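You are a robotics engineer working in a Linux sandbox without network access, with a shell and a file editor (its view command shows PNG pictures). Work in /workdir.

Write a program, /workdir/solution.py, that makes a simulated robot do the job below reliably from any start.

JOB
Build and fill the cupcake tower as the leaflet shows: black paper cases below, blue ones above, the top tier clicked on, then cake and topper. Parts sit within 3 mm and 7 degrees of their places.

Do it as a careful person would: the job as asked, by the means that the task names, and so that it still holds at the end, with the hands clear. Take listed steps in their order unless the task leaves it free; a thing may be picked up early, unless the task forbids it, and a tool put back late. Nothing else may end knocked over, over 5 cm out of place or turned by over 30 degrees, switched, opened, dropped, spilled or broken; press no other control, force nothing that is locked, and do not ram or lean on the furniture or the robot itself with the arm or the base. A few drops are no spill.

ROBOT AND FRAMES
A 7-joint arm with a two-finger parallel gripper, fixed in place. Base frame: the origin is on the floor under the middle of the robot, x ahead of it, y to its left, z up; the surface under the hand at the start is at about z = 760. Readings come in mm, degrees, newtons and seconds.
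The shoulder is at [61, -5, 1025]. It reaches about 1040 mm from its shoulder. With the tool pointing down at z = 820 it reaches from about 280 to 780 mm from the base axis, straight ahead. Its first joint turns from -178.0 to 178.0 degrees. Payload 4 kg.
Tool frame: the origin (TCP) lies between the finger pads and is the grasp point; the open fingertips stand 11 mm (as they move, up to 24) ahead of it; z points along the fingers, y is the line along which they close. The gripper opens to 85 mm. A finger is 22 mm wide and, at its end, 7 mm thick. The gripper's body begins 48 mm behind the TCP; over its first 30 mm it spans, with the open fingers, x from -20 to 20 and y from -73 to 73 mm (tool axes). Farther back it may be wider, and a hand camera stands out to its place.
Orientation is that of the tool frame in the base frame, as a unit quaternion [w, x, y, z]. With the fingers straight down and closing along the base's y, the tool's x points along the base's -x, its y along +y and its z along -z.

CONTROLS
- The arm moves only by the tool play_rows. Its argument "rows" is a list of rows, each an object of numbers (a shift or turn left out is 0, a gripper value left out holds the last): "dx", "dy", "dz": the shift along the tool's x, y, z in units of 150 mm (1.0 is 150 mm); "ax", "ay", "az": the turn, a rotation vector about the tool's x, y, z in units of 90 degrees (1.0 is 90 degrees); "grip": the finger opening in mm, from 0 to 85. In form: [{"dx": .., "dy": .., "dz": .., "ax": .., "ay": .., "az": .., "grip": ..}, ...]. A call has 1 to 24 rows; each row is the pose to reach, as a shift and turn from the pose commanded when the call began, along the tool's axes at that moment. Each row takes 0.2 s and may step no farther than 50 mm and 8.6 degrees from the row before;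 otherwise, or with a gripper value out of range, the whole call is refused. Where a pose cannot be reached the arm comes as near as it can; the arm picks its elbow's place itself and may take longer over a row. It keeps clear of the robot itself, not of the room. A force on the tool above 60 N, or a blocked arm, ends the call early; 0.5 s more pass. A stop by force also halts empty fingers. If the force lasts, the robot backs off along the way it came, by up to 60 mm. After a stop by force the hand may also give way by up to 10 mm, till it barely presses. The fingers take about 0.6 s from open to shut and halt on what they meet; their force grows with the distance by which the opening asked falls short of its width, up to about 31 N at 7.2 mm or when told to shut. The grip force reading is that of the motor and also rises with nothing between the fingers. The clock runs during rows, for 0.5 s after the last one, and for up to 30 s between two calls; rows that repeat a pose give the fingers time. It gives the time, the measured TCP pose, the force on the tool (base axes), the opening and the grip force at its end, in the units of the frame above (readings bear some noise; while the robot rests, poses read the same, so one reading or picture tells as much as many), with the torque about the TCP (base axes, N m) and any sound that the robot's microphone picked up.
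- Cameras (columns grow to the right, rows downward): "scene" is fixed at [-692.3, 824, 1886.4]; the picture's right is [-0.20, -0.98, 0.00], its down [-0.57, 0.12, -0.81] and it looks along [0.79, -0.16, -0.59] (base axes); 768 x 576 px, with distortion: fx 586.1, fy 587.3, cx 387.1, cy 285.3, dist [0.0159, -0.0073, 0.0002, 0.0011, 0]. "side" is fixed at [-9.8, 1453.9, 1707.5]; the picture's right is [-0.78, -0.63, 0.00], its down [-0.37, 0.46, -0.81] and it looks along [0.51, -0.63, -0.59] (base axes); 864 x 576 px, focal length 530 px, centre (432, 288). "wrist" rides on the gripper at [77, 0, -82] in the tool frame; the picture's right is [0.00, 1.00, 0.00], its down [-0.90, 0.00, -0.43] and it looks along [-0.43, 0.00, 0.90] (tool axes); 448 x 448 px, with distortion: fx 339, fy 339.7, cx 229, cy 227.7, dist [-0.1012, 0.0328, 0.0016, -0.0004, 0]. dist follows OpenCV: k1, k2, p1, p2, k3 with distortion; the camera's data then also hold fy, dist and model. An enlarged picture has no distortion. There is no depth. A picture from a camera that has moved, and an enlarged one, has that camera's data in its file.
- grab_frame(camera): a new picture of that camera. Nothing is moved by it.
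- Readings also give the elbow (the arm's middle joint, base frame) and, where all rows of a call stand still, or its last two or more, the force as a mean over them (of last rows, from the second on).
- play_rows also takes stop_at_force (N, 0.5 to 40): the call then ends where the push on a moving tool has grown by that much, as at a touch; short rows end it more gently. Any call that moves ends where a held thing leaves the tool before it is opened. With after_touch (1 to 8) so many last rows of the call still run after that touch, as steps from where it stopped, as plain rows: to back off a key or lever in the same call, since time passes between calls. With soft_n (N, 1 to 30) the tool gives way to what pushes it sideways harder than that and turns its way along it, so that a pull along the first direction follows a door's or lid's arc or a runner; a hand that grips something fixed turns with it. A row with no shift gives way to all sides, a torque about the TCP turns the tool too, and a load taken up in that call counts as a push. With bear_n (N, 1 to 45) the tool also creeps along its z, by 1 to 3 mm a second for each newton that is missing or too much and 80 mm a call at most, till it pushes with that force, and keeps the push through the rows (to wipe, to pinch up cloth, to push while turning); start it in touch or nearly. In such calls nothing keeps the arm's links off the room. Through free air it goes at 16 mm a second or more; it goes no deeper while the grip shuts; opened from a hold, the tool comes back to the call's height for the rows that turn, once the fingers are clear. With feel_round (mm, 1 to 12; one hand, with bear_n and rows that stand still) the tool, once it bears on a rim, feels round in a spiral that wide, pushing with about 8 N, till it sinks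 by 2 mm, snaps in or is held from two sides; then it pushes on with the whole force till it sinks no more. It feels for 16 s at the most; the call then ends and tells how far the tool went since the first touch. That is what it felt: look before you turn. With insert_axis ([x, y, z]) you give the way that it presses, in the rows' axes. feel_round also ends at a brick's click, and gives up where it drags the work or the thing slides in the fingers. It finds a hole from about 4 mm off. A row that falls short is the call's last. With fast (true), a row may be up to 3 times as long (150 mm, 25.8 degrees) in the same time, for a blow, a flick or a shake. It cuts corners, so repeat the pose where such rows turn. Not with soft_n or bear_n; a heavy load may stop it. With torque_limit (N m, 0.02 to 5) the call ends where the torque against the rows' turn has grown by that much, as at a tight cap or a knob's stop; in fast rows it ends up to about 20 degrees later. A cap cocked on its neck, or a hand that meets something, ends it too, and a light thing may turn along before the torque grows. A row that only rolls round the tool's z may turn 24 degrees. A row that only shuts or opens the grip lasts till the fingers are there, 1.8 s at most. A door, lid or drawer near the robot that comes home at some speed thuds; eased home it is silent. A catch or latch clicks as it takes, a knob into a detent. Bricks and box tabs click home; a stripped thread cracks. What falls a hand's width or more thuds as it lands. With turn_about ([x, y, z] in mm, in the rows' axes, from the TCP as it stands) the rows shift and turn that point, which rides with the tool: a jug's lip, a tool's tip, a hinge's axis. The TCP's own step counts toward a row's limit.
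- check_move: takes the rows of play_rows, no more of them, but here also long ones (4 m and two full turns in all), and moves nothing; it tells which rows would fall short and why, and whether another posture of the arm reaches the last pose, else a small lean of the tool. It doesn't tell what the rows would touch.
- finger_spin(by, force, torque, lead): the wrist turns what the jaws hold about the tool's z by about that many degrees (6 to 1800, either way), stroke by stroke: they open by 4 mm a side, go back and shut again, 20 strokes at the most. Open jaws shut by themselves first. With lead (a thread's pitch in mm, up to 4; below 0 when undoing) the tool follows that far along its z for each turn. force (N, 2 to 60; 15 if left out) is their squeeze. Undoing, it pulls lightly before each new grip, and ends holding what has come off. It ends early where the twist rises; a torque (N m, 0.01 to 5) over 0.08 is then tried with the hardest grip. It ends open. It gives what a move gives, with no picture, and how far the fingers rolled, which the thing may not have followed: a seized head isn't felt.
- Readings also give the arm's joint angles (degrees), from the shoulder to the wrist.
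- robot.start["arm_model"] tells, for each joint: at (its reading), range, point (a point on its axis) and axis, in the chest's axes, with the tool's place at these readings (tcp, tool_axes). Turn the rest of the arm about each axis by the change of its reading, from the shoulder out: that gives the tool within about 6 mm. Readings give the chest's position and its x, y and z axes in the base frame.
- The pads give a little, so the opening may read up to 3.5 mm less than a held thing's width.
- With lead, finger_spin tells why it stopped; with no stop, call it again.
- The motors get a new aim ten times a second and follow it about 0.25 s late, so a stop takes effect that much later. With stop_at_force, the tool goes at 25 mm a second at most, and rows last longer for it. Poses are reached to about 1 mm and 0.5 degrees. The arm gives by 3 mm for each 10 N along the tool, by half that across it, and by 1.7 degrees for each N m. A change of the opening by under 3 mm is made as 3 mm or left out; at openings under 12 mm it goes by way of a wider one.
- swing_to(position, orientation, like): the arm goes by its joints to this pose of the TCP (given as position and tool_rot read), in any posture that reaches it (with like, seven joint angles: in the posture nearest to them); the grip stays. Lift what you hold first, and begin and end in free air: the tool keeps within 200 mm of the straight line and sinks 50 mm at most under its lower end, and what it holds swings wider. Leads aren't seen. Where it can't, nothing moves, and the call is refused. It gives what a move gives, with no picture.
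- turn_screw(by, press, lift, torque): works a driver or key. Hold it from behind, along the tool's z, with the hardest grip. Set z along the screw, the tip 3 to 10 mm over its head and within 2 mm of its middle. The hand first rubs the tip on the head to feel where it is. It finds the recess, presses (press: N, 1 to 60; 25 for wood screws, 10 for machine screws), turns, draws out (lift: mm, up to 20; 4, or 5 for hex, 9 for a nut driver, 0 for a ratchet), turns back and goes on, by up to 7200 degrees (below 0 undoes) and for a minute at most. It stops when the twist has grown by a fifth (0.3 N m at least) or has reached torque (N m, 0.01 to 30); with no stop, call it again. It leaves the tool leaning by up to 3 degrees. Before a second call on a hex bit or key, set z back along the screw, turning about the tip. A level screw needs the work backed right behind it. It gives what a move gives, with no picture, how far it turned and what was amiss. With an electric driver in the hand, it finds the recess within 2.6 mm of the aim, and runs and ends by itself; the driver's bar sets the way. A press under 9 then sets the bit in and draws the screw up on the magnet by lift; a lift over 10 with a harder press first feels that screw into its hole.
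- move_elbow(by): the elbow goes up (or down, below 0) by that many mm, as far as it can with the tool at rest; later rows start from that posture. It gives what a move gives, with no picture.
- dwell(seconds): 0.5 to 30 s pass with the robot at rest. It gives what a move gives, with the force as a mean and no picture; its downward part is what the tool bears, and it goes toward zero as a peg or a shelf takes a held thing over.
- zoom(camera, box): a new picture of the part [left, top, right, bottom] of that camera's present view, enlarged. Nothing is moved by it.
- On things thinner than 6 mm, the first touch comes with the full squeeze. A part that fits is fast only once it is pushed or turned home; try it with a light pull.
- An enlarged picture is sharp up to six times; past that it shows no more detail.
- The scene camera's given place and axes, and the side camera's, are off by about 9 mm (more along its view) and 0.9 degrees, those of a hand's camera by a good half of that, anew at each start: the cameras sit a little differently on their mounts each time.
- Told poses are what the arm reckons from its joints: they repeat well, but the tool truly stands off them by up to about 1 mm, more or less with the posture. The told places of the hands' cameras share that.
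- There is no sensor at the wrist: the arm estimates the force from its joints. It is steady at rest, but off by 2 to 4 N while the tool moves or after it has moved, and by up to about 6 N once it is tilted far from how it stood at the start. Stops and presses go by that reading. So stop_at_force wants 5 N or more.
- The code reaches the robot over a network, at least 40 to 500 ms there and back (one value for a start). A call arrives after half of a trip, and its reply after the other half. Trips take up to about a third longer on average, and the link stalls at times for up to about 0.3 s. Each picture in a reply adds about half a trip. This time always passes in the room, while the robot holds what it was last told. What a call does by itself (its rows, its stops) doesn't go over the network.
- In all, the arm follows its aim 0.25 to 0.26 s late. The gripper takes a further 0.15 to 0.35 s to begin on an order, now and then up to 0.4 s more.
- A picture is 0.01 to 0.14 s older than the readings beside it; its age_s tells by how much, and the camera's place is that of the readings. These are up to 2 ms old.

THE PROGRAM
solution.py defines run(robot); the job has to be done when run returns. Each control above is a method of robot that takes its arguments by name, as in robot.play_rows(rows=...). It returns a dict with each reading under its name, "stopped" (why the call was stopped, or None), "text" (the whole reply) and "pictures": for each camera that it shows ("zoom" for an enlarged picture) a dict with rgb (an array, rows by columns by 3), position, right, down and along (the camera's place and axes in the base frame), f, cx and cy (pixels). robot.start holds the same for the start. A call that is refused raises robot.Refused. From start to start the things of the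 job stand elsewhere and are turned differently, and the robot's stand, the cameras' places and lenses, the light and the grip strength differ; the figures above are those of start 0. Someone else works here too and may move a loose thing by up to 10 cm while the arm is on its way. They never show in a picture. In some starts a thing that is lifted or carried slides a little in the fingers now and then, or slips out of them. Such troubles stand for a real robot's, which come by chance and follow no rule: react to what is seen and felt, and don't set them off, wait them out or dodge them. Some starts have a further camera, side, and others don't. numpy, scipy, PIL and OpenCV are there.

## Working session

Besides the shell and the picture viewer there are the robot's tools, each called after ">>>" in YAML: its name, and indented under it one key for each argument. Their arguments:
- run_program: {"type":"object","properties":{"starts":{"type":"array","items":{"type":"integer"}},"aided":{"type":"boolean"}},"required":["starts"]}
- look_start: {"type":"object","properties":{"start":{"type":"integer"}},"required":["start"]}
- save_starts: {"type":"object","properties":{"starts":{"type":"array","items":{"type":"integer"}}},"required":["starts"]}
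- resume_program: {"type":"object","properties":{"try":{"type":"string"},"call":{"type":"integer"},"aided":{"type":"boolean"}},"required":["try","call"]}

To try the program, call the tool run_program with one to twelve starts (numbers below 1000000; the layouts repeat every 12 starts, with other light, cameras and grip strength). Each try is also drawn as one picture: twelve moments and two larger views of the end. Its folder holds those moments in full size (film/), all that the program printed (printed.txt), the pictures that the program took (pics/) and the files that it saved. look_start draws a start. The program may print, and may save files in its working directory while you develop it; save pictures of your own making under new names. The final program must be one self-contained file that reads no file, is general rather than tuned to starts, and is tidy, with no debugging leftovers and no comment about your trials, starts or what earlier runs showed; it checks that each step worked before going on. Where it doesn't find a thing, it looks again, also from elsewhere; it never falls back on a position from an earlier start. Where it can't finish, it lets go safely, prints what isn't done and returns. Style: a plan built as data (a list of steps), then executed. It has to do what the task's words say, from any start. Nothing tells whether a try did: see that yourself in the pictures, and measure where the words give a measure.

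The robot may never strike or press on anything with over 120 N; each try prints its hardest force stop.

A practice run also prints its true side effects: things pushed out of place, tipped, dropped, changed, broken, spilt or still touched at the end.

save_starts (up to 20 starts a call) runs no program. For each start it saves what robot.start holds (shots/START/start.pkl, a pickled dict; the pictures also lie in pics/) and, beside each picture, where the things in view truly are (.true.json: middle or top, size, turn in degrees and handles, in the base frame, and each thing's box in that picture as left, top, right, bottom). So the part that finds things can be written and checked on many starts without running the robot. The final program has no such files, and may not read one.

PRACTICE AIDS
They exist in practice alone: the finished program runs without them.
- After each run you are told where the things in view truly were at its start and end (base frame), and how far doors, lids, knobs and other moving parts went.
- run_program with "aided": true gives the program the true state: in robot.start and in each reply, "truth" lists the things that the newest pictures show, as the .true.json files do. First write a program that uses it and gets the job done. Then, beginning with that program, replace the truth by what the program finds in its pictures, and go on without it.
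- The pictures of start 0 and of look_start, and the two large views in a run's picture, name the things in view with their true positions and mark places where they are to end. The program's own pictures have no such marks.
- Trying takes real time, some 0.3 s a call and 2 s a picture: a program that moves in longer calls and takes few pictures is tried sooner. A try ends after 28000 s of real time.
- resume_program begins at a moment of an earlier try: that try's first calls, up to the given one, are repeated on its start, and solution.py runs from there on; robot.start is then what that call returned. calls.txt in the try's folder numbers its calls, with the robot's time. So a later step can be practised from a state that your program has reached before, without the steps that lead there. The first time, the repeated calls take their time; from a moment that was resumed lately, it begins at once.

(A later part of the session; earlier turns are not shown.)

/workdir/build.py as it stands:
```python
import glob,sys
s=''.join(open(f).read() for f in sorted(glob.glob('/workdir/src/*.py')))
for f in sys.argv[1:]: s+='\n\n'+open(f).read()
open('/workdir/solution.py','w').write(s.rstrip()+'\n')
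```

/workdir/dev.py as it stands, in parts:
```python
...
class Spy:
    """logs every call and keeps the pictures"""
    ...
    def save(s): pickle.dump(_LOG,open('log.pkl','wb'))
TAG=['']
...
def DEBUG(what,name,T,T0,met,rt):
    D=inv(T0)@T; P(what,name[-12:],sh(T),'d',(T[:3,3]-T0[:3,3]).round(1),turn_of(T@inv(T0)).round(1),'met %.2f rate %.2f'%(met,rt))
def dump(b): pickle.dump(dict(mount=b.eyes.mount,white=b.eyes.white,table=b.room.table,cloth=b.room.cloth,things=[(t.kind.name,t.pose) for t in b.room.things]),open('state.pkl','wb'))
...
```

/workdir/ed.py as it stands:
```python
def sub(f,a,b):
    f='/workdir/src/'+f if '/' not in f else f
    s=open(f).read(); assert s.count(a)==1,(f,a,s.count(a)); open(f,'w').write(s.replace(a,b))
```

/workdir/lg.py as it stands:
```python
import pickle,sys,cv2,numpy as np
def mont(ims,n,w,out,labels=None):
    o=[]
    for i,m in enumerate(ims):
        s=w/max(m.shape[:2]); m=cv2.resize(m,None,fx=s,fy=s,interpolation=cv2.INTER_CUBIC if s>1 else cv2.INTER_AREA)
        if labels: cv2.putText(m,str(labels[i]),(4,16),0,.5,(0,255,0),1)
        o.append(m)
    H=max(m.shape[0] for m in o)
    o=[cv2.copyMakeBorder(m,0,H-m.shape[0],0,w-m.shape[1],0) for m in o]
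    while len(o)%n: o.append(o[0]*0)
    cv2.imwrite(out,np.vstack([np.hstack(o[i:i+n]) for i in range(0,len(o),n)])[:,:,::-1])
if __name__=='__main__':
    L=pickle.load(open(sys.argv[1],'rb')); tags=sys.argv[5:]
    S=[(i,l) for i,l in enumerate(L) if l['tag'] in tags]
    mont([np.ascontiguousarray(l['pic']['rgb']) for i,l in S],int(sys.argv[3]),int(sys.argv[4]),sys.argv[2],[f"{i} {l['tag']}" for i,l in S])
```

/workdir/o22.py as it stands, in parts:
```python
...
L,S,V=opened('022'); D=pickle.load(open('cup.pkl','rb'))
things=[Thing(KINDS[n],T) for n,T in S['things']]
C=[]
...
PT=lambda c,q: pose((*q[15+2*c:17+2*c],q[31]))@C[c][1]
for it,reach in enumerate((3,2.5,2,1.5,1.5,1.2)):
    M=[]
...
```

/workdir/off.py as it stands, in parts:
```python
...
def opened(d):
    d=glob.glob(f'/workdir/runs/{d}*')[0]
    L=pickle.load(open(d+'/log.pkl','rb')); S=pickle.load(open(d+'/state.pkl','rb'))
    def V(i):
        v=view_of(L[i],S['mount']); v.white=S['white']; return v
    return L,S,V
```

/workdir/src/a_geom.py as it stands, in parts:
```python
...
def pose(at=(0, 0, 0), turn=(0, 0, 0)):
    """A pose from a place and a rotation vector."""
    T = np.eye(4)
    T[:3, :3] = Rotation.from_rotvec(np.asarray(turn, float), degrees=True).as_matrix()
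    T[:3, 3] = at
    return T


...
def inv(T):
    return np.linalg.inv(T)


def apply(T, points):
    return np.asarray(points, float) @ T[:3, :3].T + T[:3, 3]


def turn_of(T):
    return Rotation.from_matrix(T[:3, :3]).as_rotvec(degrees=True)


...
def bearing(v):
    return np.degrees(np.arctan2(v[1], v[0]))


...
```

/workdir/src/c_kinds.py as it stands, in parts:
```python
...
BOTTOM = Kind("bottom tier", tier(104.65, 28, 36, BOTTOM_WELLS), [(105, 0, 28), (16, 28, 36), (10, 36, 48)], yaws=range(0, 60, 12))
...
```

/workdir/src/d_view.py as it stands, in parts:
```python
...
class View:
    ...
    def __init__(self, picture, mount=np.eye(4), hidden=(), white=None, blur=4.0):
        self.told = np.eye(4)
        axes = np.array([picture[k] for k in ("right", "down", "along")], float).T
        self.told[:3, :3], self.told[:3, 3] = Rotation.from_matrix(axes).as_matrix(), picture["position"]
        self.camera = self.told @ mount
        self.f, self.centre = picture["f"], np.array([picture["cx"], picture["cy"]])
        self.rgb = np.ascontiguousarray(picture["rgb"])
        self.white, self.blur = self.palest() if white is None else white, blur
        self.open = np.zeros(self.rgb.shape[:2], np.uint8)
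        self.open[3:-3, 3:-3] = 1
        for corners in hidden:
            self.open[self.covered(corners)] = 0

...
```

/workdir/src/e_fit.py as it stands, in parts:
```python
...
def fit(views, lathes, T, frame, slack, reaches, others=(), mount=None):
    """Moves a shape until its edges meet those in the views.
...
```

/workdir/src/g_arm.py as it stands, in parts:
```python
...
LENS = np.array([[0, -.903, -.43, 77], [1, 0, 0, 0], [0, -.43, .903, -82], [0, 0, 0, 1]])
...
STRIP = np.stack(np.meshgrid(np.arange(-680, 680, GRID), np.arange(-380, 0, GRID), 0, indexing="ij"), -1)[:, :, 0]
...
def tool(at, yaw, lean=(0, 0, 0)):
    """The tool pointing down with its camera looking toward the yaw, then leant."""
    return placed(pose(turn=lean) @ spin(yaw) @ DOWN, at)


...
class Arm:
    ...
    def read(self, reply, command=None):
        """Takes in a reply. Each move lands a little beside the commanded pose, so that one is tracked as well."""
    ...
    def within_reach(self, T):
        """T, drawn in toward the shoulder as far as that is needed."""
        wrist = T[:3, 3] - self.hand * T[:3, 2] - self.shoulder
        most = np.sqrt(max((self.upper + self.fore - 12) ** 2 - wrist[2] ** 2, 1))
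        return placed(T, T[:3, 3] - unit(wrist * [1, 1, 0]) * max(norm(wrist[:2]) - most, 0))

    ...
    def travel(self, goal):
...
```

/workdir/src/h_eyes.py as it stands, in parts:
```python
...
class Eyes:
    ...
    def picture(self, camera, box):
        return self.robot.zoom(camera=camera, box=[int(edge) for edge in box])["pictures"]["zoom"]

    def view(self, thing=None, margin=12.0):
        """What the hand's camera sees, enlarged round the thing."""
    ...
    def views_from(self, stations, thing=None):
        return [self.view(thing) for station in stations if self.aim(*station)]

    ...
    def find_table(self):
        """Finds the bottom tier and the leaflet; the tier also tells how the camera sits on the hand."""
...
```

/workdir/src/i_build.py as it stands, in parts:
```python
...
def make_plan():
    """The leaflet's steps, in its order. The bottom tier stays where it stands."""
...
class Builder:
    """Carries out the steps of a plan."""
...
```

```bash
cd /workdir && python3 - <<'E'
from ed import sub
sub('d_view.py','np.array([picture["cx"], picture["cy"]])','np.array([picture["cx"], picture["cy"]]) - .5')
E
cat > exp11.py <<'E'
def run(robot):
    robot=Spy(robot); b=Builder(robot,make_plan())
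    try:
        TAG[0]='cal'; t=b.eyes.find_table(); b.room.things=[t]; b.room.cloth=np.zeros(STRIP.shape[:2]); dump(b); e=b.eyes; a=b.arm
        c=t.pose[:3,3]; br=bearing(c-a.shoulder)
        for h,turns in ((115,(45,90,135,180,-135,-90,-45)),(260,(-45,-90,-135,180,135,90,45))):
            TAG[0]='roll %d'%h
            for turn in turns:
                a.travel(a.within_reach(tool(c+Z*h,br+turn))); e.view()
        for d,sg in ((210,1),(450,-1)):
            TAG[0]='slant %d'%d
            e.views_from([(c+Z*28,sg*turn,sl,d) for turn,sl in ((35,50),(90,50),(180,0),(-90,50),(-35,50))])
    finally: robot.save()
E
python3 build.py dev.py exp11.py
```

```text
(no output)
```

>>> run_program:
  starts: [24,17]

```text
start 24: the program ran to its end; ended at 123 s after 63 calls; force stops 0; side effects: none; picture: runs/023_start24/film.png
truly, at the start (base frame, mm): bottom tier middle [424.0, 473.0, 784.0], turned -43.0 degrees; mini chocolate cupcake middle [163.0, 811.0, 793.0], turned -79.0 degrees; mini chocolate cupcake middle [272.0, 705.0, 793.0], turned -42.0 degrees; mini chocolate cupcake middle [119.0, 661.0, 793.0], turned -17.0 degrees; mini chocolate cupcake middle [297.0, 603.0, 793.0], turned 36.0 degrees; mini chocolate cupcake middle [26.0, 704.0, 793.0], turned 47.0 degrees; mini chocolate cupcake middle [166.0, 596.0, 793.0], turned -34.0 degrees; mini vanilla cupcake middle [217.0, 758.0, 793.0], turned -67.0 degrees; mini vanilla cupcake middle [110.0, 756.0, 793.0], turned -30.0 degrees; mini vanilla cupcake middle [219.0, 650.0, 793.0], turned -63.0 degrees; mini vanilla cupcake middle [196.0, 523.0, 793.0], turned 65.0 degrees; red banded pillar middle [537.0, 206.0, 806.0], turned 37.0 degrees; blue banded pillar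 middle [409.0, 278.0, 795.0], turned 32.0 degrees; middle tier middle [605.0, 307.0, 787.0], turned -46.0 degrees; little iced cake middle [583.0, 139.0, 791.0], turned 9.0 degrees; life ring topper middle [654.0, 94.0, 804.0], turned -46.0 degrees
truly, at the end (base frame, mm): bottom tier middle [424.0, 473.0, 784.0], turned -43.0 degrees; mini chocolate cupcake middle [163.0, 811.0, 793.0], turned -79.0 degrees; mini chocolate cupcake middle [272.0, 705.0, 793.0], turned -42.0 degrees; mini chocolate cupcake middle [119.0, 661.0, 793.0], turned -17.0 degrees; mini chocolate cupcake middle [297.0, 603.0, 793.0], turned 36.0 degrees; mini chocolate cupcake middle [26.0, 704.0, 793.0], turned 47.0 degrees; mini chocolate cupcake middle [166.0, 596.0, 793.0], turned -34.0 degrees; mini vanilla cupcake middle [217.0, 758.0, 793.0], turned -67.0 degrees; mini vanilla cupcake middle [110.0, 756.0, 793.0], turned -30.0 degrees; mini vanilla cupcake middle [219.0, 650.0, 793.0], turned -63.0 degrees; mini vanilla cupcake middle [196.0, 523.0, 793.0], turned 65.0 degrees; red banded pillar middle [537.0, 206.0, 806.0], turned 37.0 degrees; blue banded pillar middle [409.0, 278.0, 795.0], turned 32.0 degrees; middle tier middle [605.0, 307.0, 787.0], turned -46.0 degrees; little iced cake middle [583.0, 139.0, 791.0], turned 9.0 degrees; life ring topper middle [654.0, 94.0, 804.0], turned -46.0 degrees

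start 17: the program ran to its end; ended at 93 s after 65 calls; force stops 0; side effects: none; picture: runs/023_start17/film.png
truly, at the start (base frame, mm): bottom tier middle [388.0, 460.0, 784.0], turned -51.0 degrees; mini chocolate cupcake middle [-22.0, 694.0, 793.0], turned -89.0 degrees; mini chocolate cupcake middle [205.0, 669.0, 793.0], turned -44.0 degrees; mini chocolate cupcake middle [79.0, 642.0, 793.0], turned 56.0 degrees; mini chocolate cupcake middle [199.0, 551.0, 793.0], turned -178.0 degrees; mini chocolate cupcake middle [46.0, 729.0, 793.0], turned -61.0 degrees; mini chocolate cupcake middle [95.0, 564.0, 793.0], turned -36.0 degrees; mini vanilla cupcake middle [152.0, 724.0, 793.0], turned -69.0 degrees; mini vanilla cupcake middle [21.0, 599.0, 793.0], turned 67.0 degrees; mini vanilla cupcake middle [150.0, 616.0, 793.0], turned -65.0 degrees; mini vanilla cupcake middle [142.0, 498.0, 793.0], turned 70.0 degrees; red banded pillar middle [493.0, 157.0, 806.0], turned 129.0 degrees; blue banded pillar middle [627.0, 172.0, 804.0], turned -100.0 degrees; middle tier middle [553.0, 279.0, 787.0], turned -45.0 degrees; little iced cake middle [412.0, 227.0, 791.0], turned 49.0 degrees; life ring topper middle [605.0, 67.0, 804.0], turned -45.0 degrees
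truly, at the end (base frame, mm): bottom tier middle [388.0, 460.0, 784.0], turned -51.0 degrees; mini chocolate cupcake middle [-22.0, 694.0, 793.0], turned -89.0 degrees; mini chocolate cupcake middle [205.0, 669.0, 793.0], turned -44.0 degrees; mini chocolate cupcake middle [79.0, 642.0, 793.0], turned 56.0 degrees; mini chocolate cupcake middle [199.0, 551.0, 793.0], turned -178.0 degrees; mini chocolate cupcake middle [46.0, 729.0, 793.0], turned -61.0 degrees; mini chocolate cupcake middle [95.0, 564.0, 793.0], turned -36.0 degrees; mini vanilla cupcake middle [152.0, 724.0, 793.0], turned -69.0 degrees; mini vanilla cupcake middle [21.0, 599.0, 793.0], turned 67.0 degrees; mini vanilla cupcake middle [150.0, 616.0, 793.0], turned -65.0 degrees; mini vanilla cupcake middle [142.0, 498.0, 793.0], turned 70.0 degrees; red banded pillar middle [493.0, 157.0, 806.0], turned 129.0 degrees; blue banded pillar middle [627.0, 172.0, 804.0], turned -100.0 degrees; middle tier middle [553.0, 279.0, 787.0], turned -45.0 degrees; little iced cake middle [412.0, 227.0, 791.0], turned 49.0 degrees; life ring topper middle [605.0, 67.0, 804.0], turned -45.0 degrees
```

```bash
cd /workdir && cat > o24.py <<'E'
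from off import *
np.set_printoptions(suppress=True,linewidth=200,precision=2)
for d in ('023_start24','023_start17'):
    L,S,V=opened(d); T0=S['things'][0][1]
    G={}
    for i,l in enumerate(L): G.setdefault(l['tag'],[]).append(i)
    G['cal']=G['cal'][-5:]
    def cal(I):
        T,met,m=fit([V(i) for i in I],BOTTOM.lathes,T0,T0,[15,15,10,0,0,8],(4,2,1.2,1),mount=S['mount']); return T,met,m
    Ta,met,ma=cal(sum(G.values(),[])); print(d,Ta[:3,3],met,ma[:3,3],turn_of(ma))
    def rep(name,I):
        T,met,m=cal(I); o=[]
        for z in (0,40,110):
            p=apply(inv(LENS@ma),Z*z); o.append(apply(LENS@m,p)-Z*z)
        print('%-22s'%name,'met %.2f'%met,(inv(ma)@m)[:3,3],turn_of(inv(ma)@m),'err at tool z',*o,T[:3,3]-Ta[:3,3])
    for k in G: rep(k,G[k])
    rep('rolls',G['roll 115']+G['roll 260']); rep('slants',G['slant 210']+G['slant 450'])
    rep('cal+roll115',G['cal']+G['roll 115']); rep('cal+3',G['cal']+G['roll 115'][1::2])
    for k in G:
        for i in G[k]:
            v=V(i); v.camera=v.told@ma; T,met,_=fit([v],BOTTOM.lathes,Ta,Ta,[2,2,2,0,0,2],(2,1.2,1)); print('   ',k,T[:3,3]-Ta[:3,3],turn_of(inv(Ta)@T)[2:],'%.2f'%met,end='')
        print()
E
time python3 o24.py
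```

```text
023_start24 [424.13 472.58 759.79] 0.8340950639853748 [-5.76  1.38 11.54] [ 0.01  0.25 -0.28]
cal                    met 0.83 [-0.32  0.3  -0.57] [ 0.03  0.08 -0.21] err at tool z [ 0.03 -0.07 -0.61] [ 0.05 -0.08 -0.61] [ 0.08 -0.11 -0.61] [ 0.04 -0.16  0.37]
roll 115               met 0.82 [-0.63  3.48 -7.51] [-0.05  0.22 -0.38] err at tool z [ 0.05 -0.06 -8.35] [ 0.02 -0.03 -8.35] [-0.05  0.01 -8.35] [-0.04  0.09  8.44]
roll 260               met 0.81 [ 0.84  1.77 -4.29] [-0.03 -0.3   0.7 ] err at tool z [ 0.15 -0.07 -4.67] [ 0.13 -0.05 -4.67] [ 0.1  -0.01 -4.67] [ 0.11 -0.01  4.56]
slant 210              met 0.86 [-1.8  -0.05 -0.02] [-0.03  0.47 -0.37] err at tool z [ 0.06 -0.8  -0.06] [ 0.04 -0.62 -0.06] [ 0.   -0.29 -0.06] [-0.13 -0.15  0.02]
slant 450              met 0.87 [-1.68 -0.15  0.07] [-0.04  0.21 -0.22] err at tool z [ 0.08 -1.21  0.07] [ 0.06 -1.15  0.07] [ 0.01 -1.03  0.07] [ 0.14 -0.04  0.31]
rolls                  met 0.81 [  1.13   6.31 -13.43] [-0.   -0.38  0.84] err at tool z [ -0.    -0.01 -14.84] [ -0.01  -0.   -14.84] [ -0.01   0.02 -14.84] [ 0.02  0.04 14.87]
slants                 met 0.87 [-0.36  0.31 -0.26] [ 0.02  0.04 -0.11] err at tool z [-0.13 -0.23 -0.34] [-0.11 -0.24 -0.34] [-0.09 -0.25 -0.34] [-0.01 -0.13  0.29]
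cal+roll115            met 0.82 [-0.01  0.11 -0.09] [0.02 0.01 0.02] err at tool z [-0.04 -0.01 -0.11] [-0.03 -0.   -0.11] [-0.01  0.01 -0.11] [-0.02  0.03  0.14]
cal+3                  met 0.82 [-0.02  0.15 -0.24] [ 0.01  0.01 -0.04] err at tool z [-0.01  0.02 -0.27] [-0.    0.02 -0.27] [ 0.01  0.02 -0.27] [-0.02 -0.06  0.28]
    cal [ 0.14 -0.09  0.34] [-0.] 0.85    cal [-0.2  -0.22 -0.21] [0.01] 0.76    cal [-0.06  0.05 -0.29] [0.03] 0.76    cal [ 0.05  0.06 -0.26] [0.02] 0.85    cal [-0.29 -0.06 -0.4 ] [0.01] 0.91
    roll 115 [ 0.08 -0.04  0.09] [0.02] 0.82    roll 115 [-0.15  0.   -0.07] [0.02] 0.84    roll 115 [-0.12  0.14  0.  ] [0.01] 0.85    roll 115 [-0.03  0.14  0.15] [-0.01] 0.86    roll 115 [-0.07  0.2  -0.03] [-0.] 0.82    roll 115 [-0.08  0.02  0.19] [-0.] 0.77    roll 115 [0.04 0.29 0.17] [0.01] 0.75
    roll 260 [ 0.28 -0.02 -0.03] [0.01] 0.78    roll 260 [ 0.04  0.05 -0.19] [-0.01] 0.78    roll 260 [ 0.12 -0.03  0.08] [0.] 0.80    roll 260 [-0.12 -0.09 -0.23] [-0.03] 0.82    roll 260 [ 0.04  0.07 -0.11] [-0.03] 0.84    roll 260 [ 0.18 -0.02 -0.08] [-0.] 0.83    roll 260 [ 0.2  -0.   -0.22] [0.01] 0.80
    slant 210 [-0.23  0.01 -0.2 ] [0.02] 0.87    slant 210 [-0.45 -0.28 -0.38] [0.01] 0.94    slant 210 [-0.36  0.07 -0.1 ] [0.02] 0.82    slant 210 [-0.04 -0.03  0.38] [-0.02] 0.86    slant 210 [-0.45  0.23  0.18] [0.] 0.85
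    slant 450 [-0.11  0.64  0.82] [0.07] 0.85    slant 450 [0.14 0.09 0.56] [-0.03] 0.87    slant 450 [0.16 0.09 0.29] [0.02] 0.82    slant 450 [-0.04 -0.07 -0.16] [0.01] 0.92    slant 450 [-0.06 -0.04 -0.16] [0.06] 0.89
023_start17 [387.64 460.87 760.17] 0.8500875334009029 [ 2.26  0.91 -2.65] [-0.26 -0.16 -0.28]
cal                    met 0.84 [-0.66 -0.3   0.09] [-0.03  0.13 -0.3 ] err at tool z [ 0.18 -0.25  0.17] [ 0.16 -0.26  0.17] [ 0.13 -0.28  0.17] [-0.05  0.15 -0.28]
roll 115               met 0.85 [-0.31 -2.93  6.1 ] [ 0.02  0.1  -0.21] err at tool z [ 0.02 -0.03  6.8 ] [ 0.03 -0.03  6.8 ] [ 0.06 -0.04  6.8 ] [ 0.18 -0.2  -6.83]
roll 260               met 0.81 [-2.19  0.79 -1.7 ] [-0.    0.73 -1.61] err at tool z [-0.01  0.15 -1.88] [-0.    0.13 -1.88] [ 0.    0.09 -1.88] [0.02 0.08 1.74]
slant 210              met 0.88 [ 0.04  0.36 -0.11] [ 0.08 -0.   -0.04] err at tool z [-0.16  0.05 -0.14] [-0.1   0.04 -0.14] [ 0.    0.02 -0.14] [ 0.04 -0.1   0.11]
slant 450              met 0.89 [-0.19  0.46 -0.35] [0.02 0.   0.07] err at tool z [-0.22 -0.23 -0.48] [-0.21 -0.2  -0.48] [-0.18 -0.16 -0.48] [-0.46  0.09  0.54]
rolls                  met 0.83 [-3.15  2.06 -4.85] [-0.05  0.99 -2.01] err at tool z [ 0.15 -0.07 -5.34] [ 0.12 -0.06 -5.34] [ 0.07 -0.04 -5.34] [ 0.14 -0.08  5.33]
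slants                 met 0.88 [ 0.19  0.19 -0.12] [ 0.02 -0.05  0.08] err at tool z [-0.08  0.06 -0.16] [-0.06  0.05 -0.16] [-0.04  0.04 -0.16] [-0.13 -0.01  0.15]
cal+roll115            met 0.85 [-0.34 -0.17 -0.05] [-0.03  0.1  -0.24] err at tool z [ 0.12 -0.01 -0.02] [ 0.09 -0.02 -0.02] [ 0.05 -0.04 -0.02] [ 0.13 -0.14  0.02]
cal+3                  met 0.84 [-0.41 -0.32  0.04] [-0.05  0.1  -0.21] err at tool z [ 0.19 -0.1   0.11] [ 0.15 -0.1   0.11] [ 0.09 -0.1   0.11] [ 0.09 -0.06 -0.17]
    cal [ 0.19 -0.06 -0.57] [-0.02] 0.88    cal [-0.11 -0.09 -0.26] [0.01] 0.78    cal [-0.31  0.19 -0.09] [0.01] 0.76    cal [0.16 0.04 0.04] [0.03] 0.86    cal [0.11 0.18 0.38] [0.02] 0.92
    roll 115 [-0.01 -0.34  0.18] [0.04] 0.83    roll 115 [ 0.17 -0.14 -0.01] [0.01] 0.85    roll 115 [0.16 0.05 0.26] [0.02] 0.93    roll 115 [ 0.22 -0.35 -0.05] [0.02] 0.88    roll 115 [ 0.29 -0.28  0.01] [-0.] 0.85    roll 115 [ 0.28 -0.27 -0.2 ] [-0.03] 0.79    roll 115 [ 0.27 -0.24 -0.11] [-0.05] 0.82
    roll 260 [ 0.03  0.23 -0.11] [-0.02] 0.78    roll 260 [ 0.06 -0.07 -0.28] [0.02] 0.78    roll 260 [ 0.19 -0.16 -0.46] [0.03] 0.82    roll 260 [-0.09  0.24  0.1 ] [0.02] 0.84    roll 260 [-0.03  0.24 -0.16] [0.01] 0.84    roll 260 [-0.01  0.09  0.04] [0.01] 0.83    roll 260 [-0.15 -0.11 -0.12] [-0.03] 0.80
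    slant 210 [ 0.03 -0.19  0.15] [-0.08] 0.90    slant 210 [ 0.22 -0.29  0.33] [0.04] 0.94    slant 210 [ 0.04 -0.05 -0.15] [-0.03] 0.82    slant 210 [ 0.11 -0.22 -0.38] [-0.02] 0.88    slant 210 [ 0.33 -0.18  0.13] [-0.] 0.83
    slant 450 [ 0.17  0.35 -0.22] [-0.07] 0.88    slant 450 [ 0.13  0.02 -0.53] [-0.02] 0.90    slant 450 [-0.17  0.2  -0.01] [0.02] 0.83    slant 450 [-0.08 -0.71  1.1 ] [0.04] 0.93    slant 450 [-0.38 -0.24  0.49] [-0.01] 0.90
real	0m49.823s
user	0m49.777s
sys	0m0.416s
```

```bash
cd /workdir && python3 - <<'E'
s=open('o22.py').read()
s=s.replace("things=[Thing","S['mount']=pose([-5.76,1.38,11.54],[.01,.25,-.28])\nthings=[Thing",1).replace("(3,2.5,2,1.5,1.5,1.2)","(3,2,1.5,1.2)")
open('o22.py','w').write(s)
E
python3 o22.py
```

```text
[17.88 22.66 28.88 22.64 31.63 21.26 35.15 17.   40.5  -0.65  0.4  -0.73 -2.17  0.45  0.   -0.55 -0.   -0.35  0.11  0.17 -0.07 -0.44 -0.45  0.01  0.04 -0.54 -0.24 -0.44 -0.05  0.12 -0.14 -0.12] 10092 0.243
[17.89 22.55 28.65 22.41 32.22 21.34 35.13 16.55 40.5  -0.75  0.14  2.5  -1.43  0.48  0.   -0.5  -0.06 -0.33  0.2   0.22 -0.02 -0.43 -0.47  0.01  0.04 -0.56 -0.31 -0.39 -0.06  0.12 -0.14 -0.12] 10055 0.216
[17.93 22.4  28.46 22.45 32.38 21.35 34.92 16.75 40.5  -0.77  0.09  4.04 -1.23  0.52  0.   -0.52 -0.12 -0.29  0.25  0.28 -0.02 -0.4  -0.55  0.01  0.04 -0.57 -0.35 -0.38 -0.07  0.12 -0.14 -0.13] 10002 0.214
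[17.95 22.34 28.42 22.51 32.34 21.17 35.15 16.67 40.5  -0.75  0.02  4.88 -0.85  0.57  0.   -0.5  -0.12 -0.28  0.27  0.28 -0.   -0.4  -0.55  0.01  0.04 -0.56 -0.3  -0.39 -0.06  0.12 -0.14 -0.12] 10001 0.212
tier 0.29
tier 0.13
tier 0.15
tier 0.17
tier 0.19
0 1.0 1759 ['-0.0', '0.0', '0.1', '0.0', '-0.0', '-0.1', '-0.2', '-0.1'] 0.19
0 1.5 685 ['0.1', '-0.3', '-0.2', '-0.4', '-0.2', '-0.0', '-0.1', '0.0'] 0.31
0 2.0 2330 ['0.0', '-0.2', '-0.3', '-0.4', '-0.2', '0.0', '0.4', '0.2'] 0.28
0 3.0 26 ['-0.5', '-0.4', '-', '-', '-', '-', '-', '-'] 0.49
1 0.0 9 ['-', '-0.7', '-', '-', '-', '-', '-', '-'] 0.86
1 1.0 1257 ['-0.2', '0.0', '-0.1', '0.1', '-0.1', '0.1', '0.1', '-0.1'] 0.16
1 2.0 365 ['0.2', '0.0', '-0.7', '0.1', '0.0', '-0.0', '-0.4', '0.2'] 0.3
1 2.5 34 ['-0.3', '-', '-', '-', '-', '-0.2', '-0.2', '-'] 0.24
[-5.76  1.38 11.54] [ 0.01  0.25 -0.28]
```

View /workdir/v/a.png

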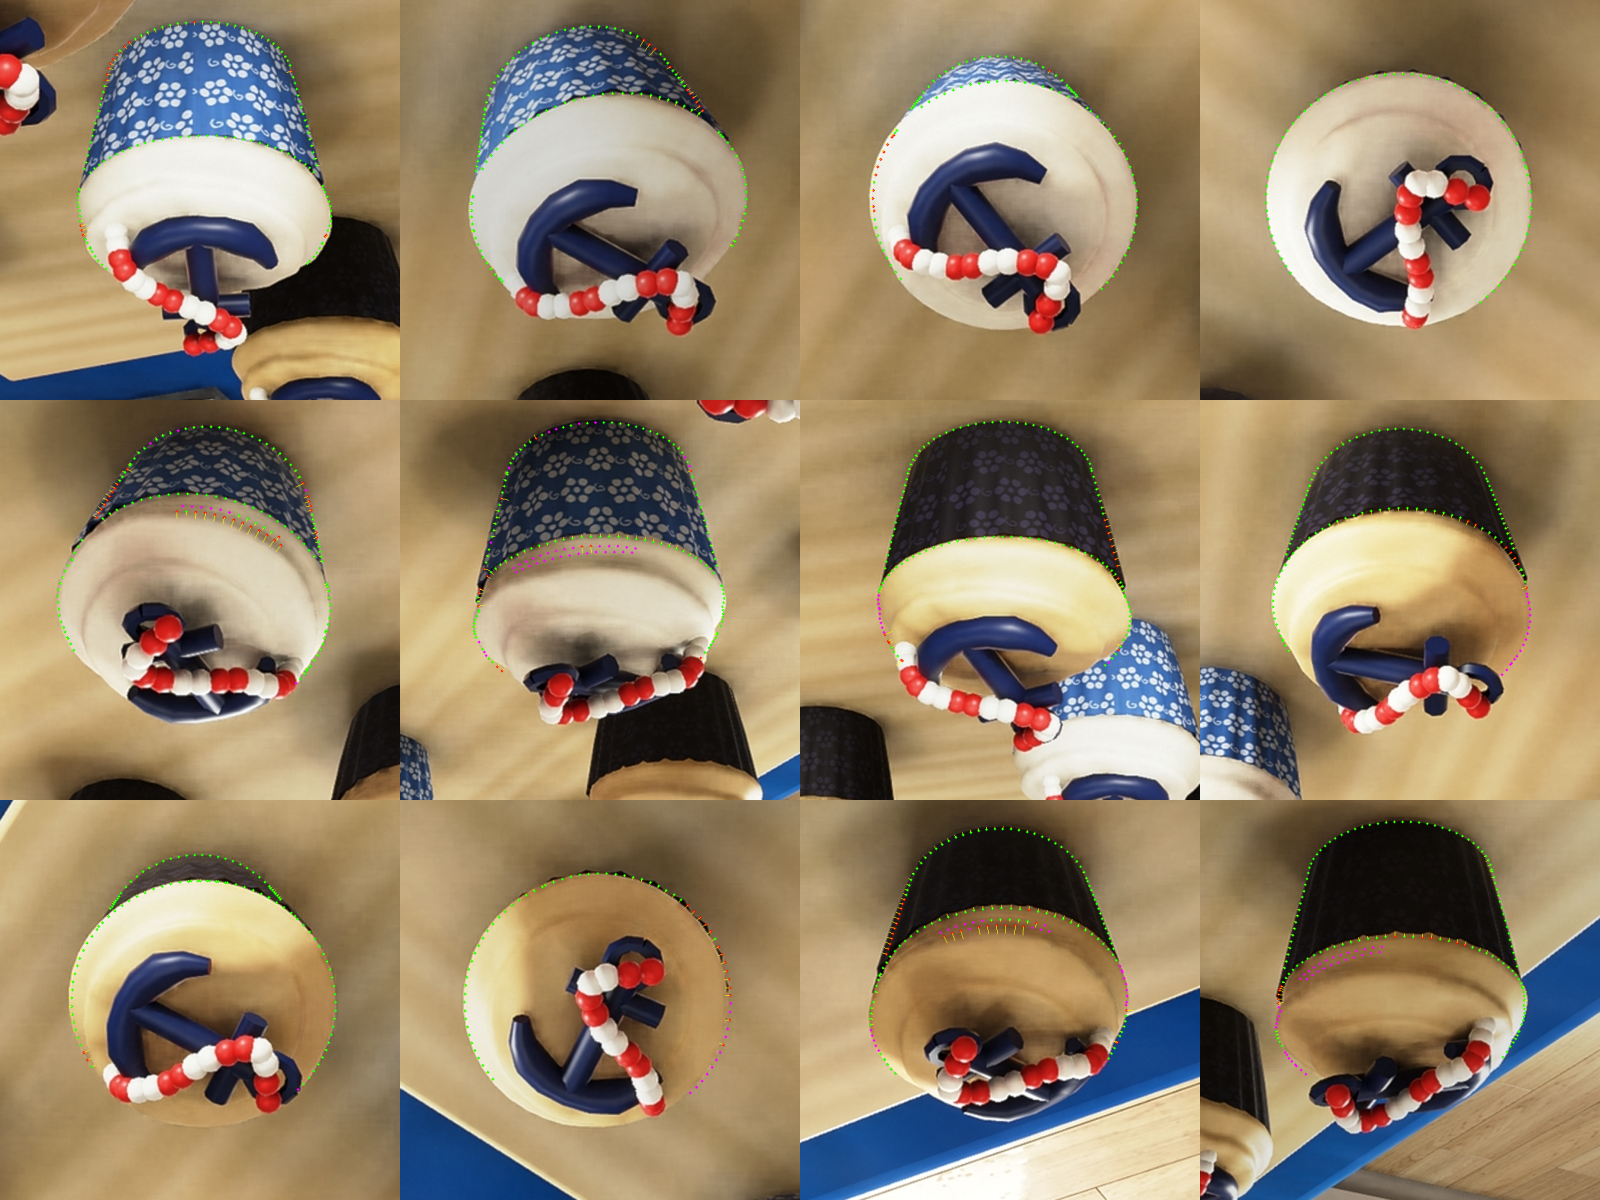

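View /workdir/start0/pics/000_side.png

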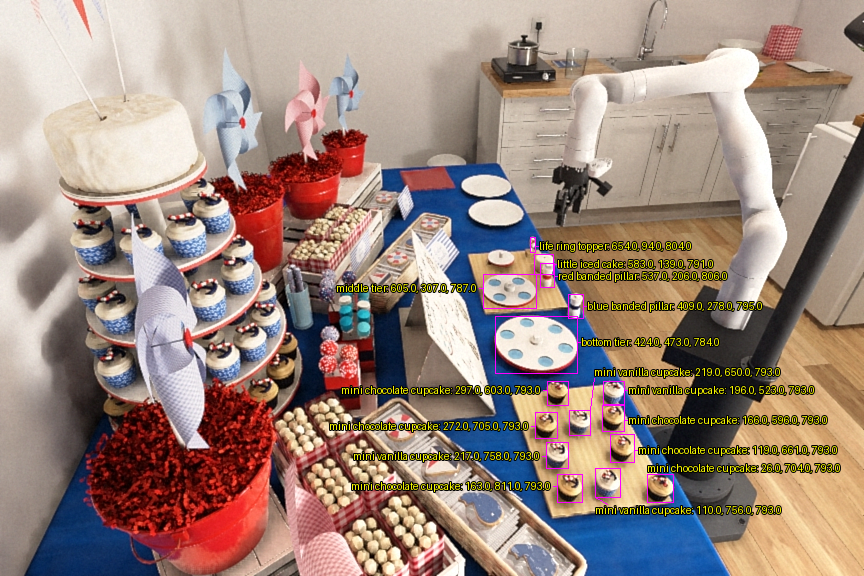

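```bash
cd /workdir && cat fake.py
```

```text
# offline planning test: a robot that follows rows exactly, eyes that always agree
from off import *
import off
class Fake:
    Refused=KeyError
    def __init__(s,start): s.start=start; s.n=0; s.rows=0; s.state=dict(start); s.arm=None
    def play_rows(s,rows,**kw):
        s.n+=1; s.rows+=len(rows); r=rows[-1]; a=s.arm
        Ts=[a.command@pose(np.array([r['dx'],r['dy'],r['dz']])*150,np.array([r['ax'],r['ay'],r['az']])*90) for r in rows]
        for A,B in zip([a.pose]+Ts,Ts): assert norm(A[:3,3]-B[:3,3])<50 and norm(turn_of(inv(A)@B))<8.6,(norm(turn_of(inv(A)@B)))
        sp,tw,be,ro=a.posture([a.pose]+Ts); ro=np.unwrap(ro,period=360); ro-=360*np.round((ro[0]-s.state['joint angles'][6])/360)
        x,y,z,w=Rotation.from_matrix(Ts[-1][:3,:3]).as_quat(); o=r.get('grip',s.state['opening'])
        if 'grip' in r and s.b.hand.hold and o<s.b.hand.hold.width: o=s.b.hand.hold.width
        s.state=dict(position=Ts[-1][:3,3].tolist(),tool_rot=[w,x,y,z],opening=o,grip_force=5,stopped=None,text='click',**{'joint angles':[0,0,0,0,tw[-1],be[-1],ro[-1]]}); return s.state
    def __getattr__(s,k): return lambda **kw:s.state
def setup(st):
    S=pickle.load(open(f'runs/008_start{st}/found.pkl','rb')); start=pickle.load(open(f'shots/{st%12}/start.pkl','rb'))
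    f=Fake(start); plan=make_plan(); b=Builder(f,plan); f.arm=b.arm; f.b=b
    b.room.table,b.room.cloth,b.room.level=S['table'],S['cloth'],S['table'][2,3]
    b.room.things=[Thing(KINDS[n],T) for n,T in S['things']]; plan[0].thing=b.room.things[0]; plan[0].thing.seated=True
    b.eyes.view=lambda *a,**k:type('V',(),dict(eye=(b.arm.pose@LENS)[:3,3])); b.eyes.measure=lambda *a,**k:True; b.hand.look_at_load=lambda *a:[]
    return f,plan,b
if __name__=='__main__':
  for st in map(int,sys.argv[1:]):
    f,plan,b=setup(st); t0=time.time(); o=[]
    pk=b.hand.pick
    def spy(thing,seats,joint):
        t=tilt_of(thing.pose); pk(thing,seats,joint); o.append(('[park t%d>%d]'%(t,tilt_of(seats[0])) if joint is TABLE else '[t%d]'%t if t>9 else '')+'%d'%(180-tilt_of(b.arm.load.pose)))
    b.hand.pick=spy
    for step in plan[1:]:
        try: b.judge(step,b.put(step,True),1); assert step.thing
        except Trouble as e:
            o.append(str(e)); b.arm.load=None; t=Thing(step.kind,b.seats(step)[0],True); step.thing=t; b.room.things.append(t)
    print(st,f.n,f.rows,'%.0fs'%(time.time()-t0),' '.join(o),flush=True)
```

```bash
cd /workdir && cat exp9.py; grep -v 'pic ' runs/021_start24/log.txt | sed -n 60,110p | cut -c1-220
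```

```text
def run(robot):
    R=robot; robot=Spy(robot); room=Room(); arm=Arm(robot,room); hand=Hand(arm,None,room)
    def rd(): return '%.1f/%.1f%s'%(arm.reply['opening'],arm.reply['grip_force'],'!' if arm.reply['stopped'] else '')
    cups=sorted([t for t in robot.truth if 'cupcake' in t['name']],key=lambda t:norm(np.array(t['centre'][:2])))
    room.things=[Thing(CHOCOLATE,pose([*t['centre'][:2],769])) for t in cups]
    cake=[t for t in robot.truth if 'iced' in t['name']][0]; room.things.insert(0,Thing(CAKE,pose([*cake['centre'][:2],769])))
    for thing,seq in zip(room.things,PL):
        _,hold,grasp=hand.choose_grasp(thing,[thing.pose],WELL); goal=thing.pose@grasp
        arm.travel(backed(goal,100)); arm.grip(hold.width+15); arm.slide(goal); out=[]; ends=[]
        for k in range(12):
            o=[]
            for g in seq:
                if isinstance(g,list):
                    r=robot.play_rows(rows=[{'grip':x} for x in g]); arm.read(r)
                else: arm.grip(g)
                o.append(rd())
            arm.read(robot.dwell(seconds=.5)); o.append(rd()); ends.append('%.1f'%arm.reply['grip_force'])
            arm.grip(hold.width+15)
            if any('!' in x or float(x.split('/')[1].rstrip('!'))>7 for x in o): out.append('%d: '%k+' '.join(o))
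        P('G',seq,*ends,'EV',' | '.join(out))
        arm.slide(backed(goal,100))
PL=[[53.5,49.5,46],[43,39,36],[43,39,36],[43,36],[43,36],[43,38.5],[43,38.5],[[43,39,36,36,36]],[[43,39,36,36,36]]]
  #60 play 4 g=53.5  123.1 [582.0, 139.2, 799.4] j [20, 46, 9, 86, -9, 48, 142] F [-0.7, -0.4, 0.8] o 53.8 0.1  ['mean force: [-0.65, -0.28, 0.83]']
  #61 play 4 g=49.5  125.0 [581.9, 139.2, 799.5] j [20, 46, 9, 86, -9, 49, 142] F [-1.0, -0.5, 1.1] o 49.9 0.5  ['mean force: [-0.86, -0.43, 0.99]']
  #62 play 4 g=46.0  127.0 [582.0, 139.2, 799.8] j [20, 46, 9, 86, -9, 49, 142] F [-0.5, -0.1, 1.8] o 45.4 1.9  ['mean force: [-0.68, -0.23, 1.5]']
  #63 dwel 0  {'seconds': 0.5} 128.5 [582.0, 139.2, 799.8] j [20, 46, 9, 86, -9, 49, 142] F [-0.4, 0.2, 1.8] o 45.4 2.2  ['mean force: [-0.46, -0.05, 1.9]']
  #64 play 4 g=70.0  130.7 [582.0, 139.3, 798.9] j [20, 46, 9, 86, -9, 48, 142] F [-0.8, -0.3, 1.5] o 70.7 0.1  ['mean force: [-0.7, -0.25, 1.68]']
G [53.5, 49.5, 46] 4.6 3.7 3.8 4.4 1.8 2.1 1.9 2.6 1.5 2.3 2.5 2.2 EV 3: 54.4/0.8 49.9/1.6! 46.1/4.0 46.1/4.4 | 4: 54.1/0.0 50.9/0.1! 46.4/1.5! 46.4/1.8
  #65 play 9   133.4 [583.3, 138.3, 898.8] j [21, 39, 10, 79, -7, 63, 140] F [0.8, -1.4, 1.8] o 70.7 0.1  
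  #66 play 18   138.1 [195.5, 522.3, 905.3] j [79, 38, 7, 79, -5, 64, 78] F [1.3, -0.2, 0.7] o 70.7 0.0  
  #67 play 4 g=60.0  140.2 [195.4, 522.6, 904.9] j [79, 38, 6, 79, -5, 63, 78] F [1.2, -0.6, 0.3] o 60.8 0.0  ['mean force: [1.24, -0.61, 0.29]']
  #68 play 9   143.0 [195.7, 522.3, 804.6] j [79, 46, 6, 85, -6, 50, 79] F [-0.2, 0.8, 0.8] o 60.8 0.0  
  #69 play 4 g=43.0  145.2 [195.9, 522.7, 805.0] j [79, 46, 6, 85, -6, 50, 79] F [-0.1, 0.9, 1.0] o 43.5 0.5  ['mean force: [-0.18, 0.78, 0.86]']
  #70 play 4 g=39.0  147.1 [195.8, 522.8, 805.9] j [79, 46, 6, 85, -6, 50, 79] F [-0.2, 0.5, 2.7] o 39.0 3.2  ['mean force: [-0.22, 0.55, 2.02]']
  #71 play 4 g=36.0  149.1 [195.8, 522.8, 805.9] j [79, 46, 6, 85, -6, 50, 79] F [-0.4, 0.4, 3.4] o 37.8 3.8  ['mean force: [-0.24, 0.48, 3.37]']
  #72 dwel 0  {'seconds': 0.5} 150.6 [195.8, 522.8, 805.9] j [79, 46, 6, 85, -6, 50, 79] F [-0.3, 0.5, 3.6] o 37.8 4.1  ['mean force: [-0.21, 0.47, 3.48]']
  #73 play 4 g=60.0  152.8 [195.8, 522.8, 804.7] j [79, 46, 6, 85, -6, 50, 79] F [0.3, 1.0, 1.1] o 60.2 0.1  ['mean force: [0.1, 0.81, 1.67]']
  #74 play 4 g=43.0  155.0 [195.8, 522.8, 804.8] j [79, 46, 6, 85, -6, 50, 79] F [0.1, 1.0, 1.2] o 43.2 0.4  ['mean force: [0.22, 0.96, 1.29]']
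  #75 play 4 g=39.0  156.9 [195.8, 522.9, 805.6] j [79, 46, 6, 85, -6, 50, 79] F [0.2, 0.8, 2.6] o 39.0 2.0  ['mean force: [0.16, 0.82, 2.2]']
  #76 play 4 g=36.0  159.1 [195.8, 522.9, 805.8] j [79, 46, 6, 85, -6, 50, 79] F [0.2, 0.8, 1.9] o 37.8 4.0  ['mean force: [0.16, 0.9, 1.99]']
  #77 dwel 0  {'seconds': 0.5} 160.5 [195.8, 522.9, 805.8] j [79, 46, 6, 85, -6, 50, 79] F [0.1, 0.9, 2.1] o 37.8 3.6  ['mean force: [0.12, 0.76, 1.89]']
  #78 play 4 g=60.0  162.7 [196.1, 522.9, 804.8] j [79, 46, 6, 85, -6, 50, 79] F [0.1, 1.2, 1.8] o 60.2 0.0  ['mean force: [0.1, 1.03, 1.96]']
  #79 play 4 g=43.0  164.8 [196.1, 522.8, 804.9] j [79, 46, 6, 85, -6, 50, 79] F [0.3, 1.0, 1.9] o 43.2 0.0  ['mean force: [0.14, 1.15, 1.9]']
  #80 play 4 g=39.0  166.8 [195.9, 523.0, 805.6] j [79, 46, 6, 85, -6, 50, 79] F [0.0, 1.1, 3.3] o 39.0 2.9  ['mean force: [0.05, 1.02, 2.8]']
  #81 play 4 g=36.0  168.9 [195.9, 523.0, 805.8] j [79, 46, 6, 85, -6, 50, 79] F [0.0, 1.1, 2.5] o 37.8 3.1  ['mean force: [0.08, 1.23, 2.55]']
  #82 dwel 0  {'seconds': 0.5} 170.4 [195.9, 523.0, 805.8] j [79, 46, 6, 85, -6, 50, 79] F [0.0, 1.0, 2.5] o 37.8 4.3  ['mean force: [0.08, 1.11, 2.42]']
  #83 play 4 g=60.0  172.6 [195.9, 523.1, 804.7] j [78, 46, 6, 85, -6, 50, 79] F [-0.3, 0.3, 1.4] o 60.2 0.0  ['mean force: [-0.14, 0.45, 1.86]']
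  #84 play 4 g=43.0  174.7 [195.8, 523.1, 804.8] j [78, 46, 6, 85, -6, 50, 79] F [-0.3, 0.2, 1.5] o 43.2 0.4  ['mean force: [-0.2, 0.25, 1.47]']
  #85 play 4 g=39.0  176.8 [195.9, 523.0, 805.5] j [78, 46, 6, 85, -6, 50, 79] F [-0.3, 0.3, 3.1] o 39.0 2.6  ['mean force: [-0.22, 0.13, 2.33]']
  #86 play 4 g=36.0  178.8 [195.9, 523.0, 805.8] j [78, 46, 6, 85, -6, 50, 79] F [-0.2, 0.2, 2.1] o 37.8 4.2  ['mean force: [-0.13, 0.34, 2.18]']
  #87 dwel 0  {'seconds': 0.5} 180.2 [195.9, 523.0, 805.8] j [78, 46, 6, 85, -6, 50, 79] F [-0.1, 0.3, 2.1] o 37.8 3.8  ['mean force: [-0.15, 0.2, 2.06]']
  #88 play 4 g=60.0  182.6 [195.8, 522.9, 805.4] j [78, 46, 6, 85, -6, 50, 79] F [-0.4, 0.7, 1.1] o 60.2 0.0  ['mean force: [-0.3, 0.49, 1.67]']
  #89 play 4 g=43.0  184.8 [195.8, 522.8, 805.4] j [78, 46, 6, 85, -6, 50, 79] F [-0.4, 0.7, 1.3] o 43.2 0.5  ['mean force: [-0.4, 0.68, 1.3]']
  #90 play 4 g=39.0  186.7 [195.8, 522.8, 806.0] j [78, 46, 6, 85, -6, 50, 79] F [-0.3, 0.7, 2.7] o 39.0 2.3  ['mean force: [-0.47, 0.5, 2.21]']
  #91 play 4 g=36.0  188.8 [195.8, 522.9, 806.0] j [78, 46, 6, 85, -6, 50, 79] F [-0.4, 0.5, 3.7] o 37.8 3.5  ['mean force: [-0.45, 0.44, 3.62]']
  #92 dwel 0  {'seconds': 0.5} 190.3 [195.8, 522.9, 806.0] j [78, 46, 6, 85, -6, 50, 79] F [-0.4, 0.4, 3.9] o 37.8 3.7  ['mean force: [-0.44, 0.46, 3.73]']
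  #93 play 4 g=60.0  192.4 [195.8, 523.0, 805.1] j [78, 46, 6, 85, -6, 50, 79] F [-0.3, 0.2, 1.0] o 60.2 0.1  ['mean force: [-0.24, 0.24, 1.68]']
  #94 play 4 g=43.0  194.7 [195.8, 523.0, 805.1] j [78, 46, 6, 85, -6, 50, 79] F [-0.2, 0.0, 1.1] o 43.2 0.0  ['mean force: [-0.18, 0.13, 1.09]']
  #95 play 4 g=39.0  196.8 [195.8, 523.0, 805.6] j [78, 46, 6, 85, -6, 50, 79] F [-0.1, 0.1, 2.6] o 39.7 2.2  ['mean force: [-0.16, 0.02, 2.04]']
  #96 play 4 g=36.0  199.0 [195.8, 523.0, 805.8] j [78, 46, 6, 85, -6, 50, 79] F [-0.1, 0.0, 3.7] o 37.8 4.0  ['mean force: [-0.2, -0.05, 3.22]']
  #97 dwel 0  {'seconds': 0.5} 200.5 [195.8, 523.1, 805.8] j [78, 46, 6, 85, -6, 50, 79] F [-0.2, -0.2, 3.6] o 37.8 3.8  ['mean force: [-0.21, -0.08, 3.55]']
  #98 play 4 g=60.0  202.8 [195.8, 523.0, 805.4] j [79, 46, 6, 85, -6, 50, 79] F [0.4, 0.3, 0.9] o 60.2 0.1  ['mean force: [0.21, 0.16, 1.45]']
  #99 play 4 g=43.0  205.0 [195.8, 523.0, 805.4] j [79, 46, 6, 85, -6, 50, 79] F [0.2, 0.2, 0.8] o 43.2 0.1  ['mean force: [0.34, 0.25, 0.89]']
  #100 play 4 g=39.0  207.0 [195.8, 523.0, 806.0] j [79, 46, 6, 85, -6, 50, 79] F [0.2, 0.2, 2.1] o 39.7 2.1  ['mean force: [0.35, 0.06, 1.73]']
  #101 play 4 g=36.0  209.1 [195.9, 522.9, 806.0] j [79, 46, 6, 85, -6, 50, 79] F [0.5, 0.0, 3.4] o 37.1 4.9  ['mean force: [0.31, -0.04, 3.28]']
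  #102 dwel 0  {'seconds': 0.5} 210.6 [195.9, 522.9, 806.0] j [79, 46, 6, 85, -6, 50, 79] F [0.3, 0.0, 3.5] o 37.1 4.7  ['mean force: [0.32, -0.01, 3.47]']
  #103 play 4 g=60.0  212.8 [196.0, 523.0, 805.1] j [79, 46, 6, 85, -6, 50, 79] F [0.3, -0.2, 0.7] o 60.5 0.1  ['mean force: [0.19, -0.12, 1.29]']
  #104 play 4 g=43.0  215.0 [196.0, 523.0, 805.0] j [79, 46, 6, 85, -6, 50, 79] F [0.2, -0.2, 0.6] o 43.5 0.2  ['mean force: [0.17, -0.16, 0.52]']
  #105 play 4 g=39.0  217.2 [196.0, 522.9, 805.0] j [79, 46, 6, 85, -6, 50, 79] F [1.1, -0.2, 0.9] o 39.7 0.3 stopped in row 4: the held thing left the tool; the commanded pose is now the measured one ['mean force: [0.31
  #106 play 4 g=36.0  219.3 [196.0, 523.0, 805.4] j [79, 46, 6, 85, -6, 50, 79] F [0.9, -0.5, 2.0] o 36.5 3.0  ['mean force: [0.94, -0.51, 1.64]']
  #107 dwel 0  {'seconds': 0.5} 220.8 [196.0, 523.0, 805.4] j [79, 46, 6, 85, -6, 50, 79] F [1.0, -0.3, 2.1] o 36.5 2.8  ['mean force: [0.96, -0.37, 2.2]']
  #108 play 4 g=60.0  222.9 [196.0, 523.0, 805.5] j [79, 46, 6, 85, -6, 50, 79] F [1.0, -0.4, 0.9] o 60.8 0.1  ['mean force: [0.97, -0.3, 1.1]']
  #109 play 4 g=43.0  225.1 [196.1, 523.1, 804.7] j [79, 46, 6, 85, -6, 50, 79] F [0.9, -0.4, 1.2] o 42.9 0.1  ['mean force: [0.9, -0.37, 1.1]']
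```

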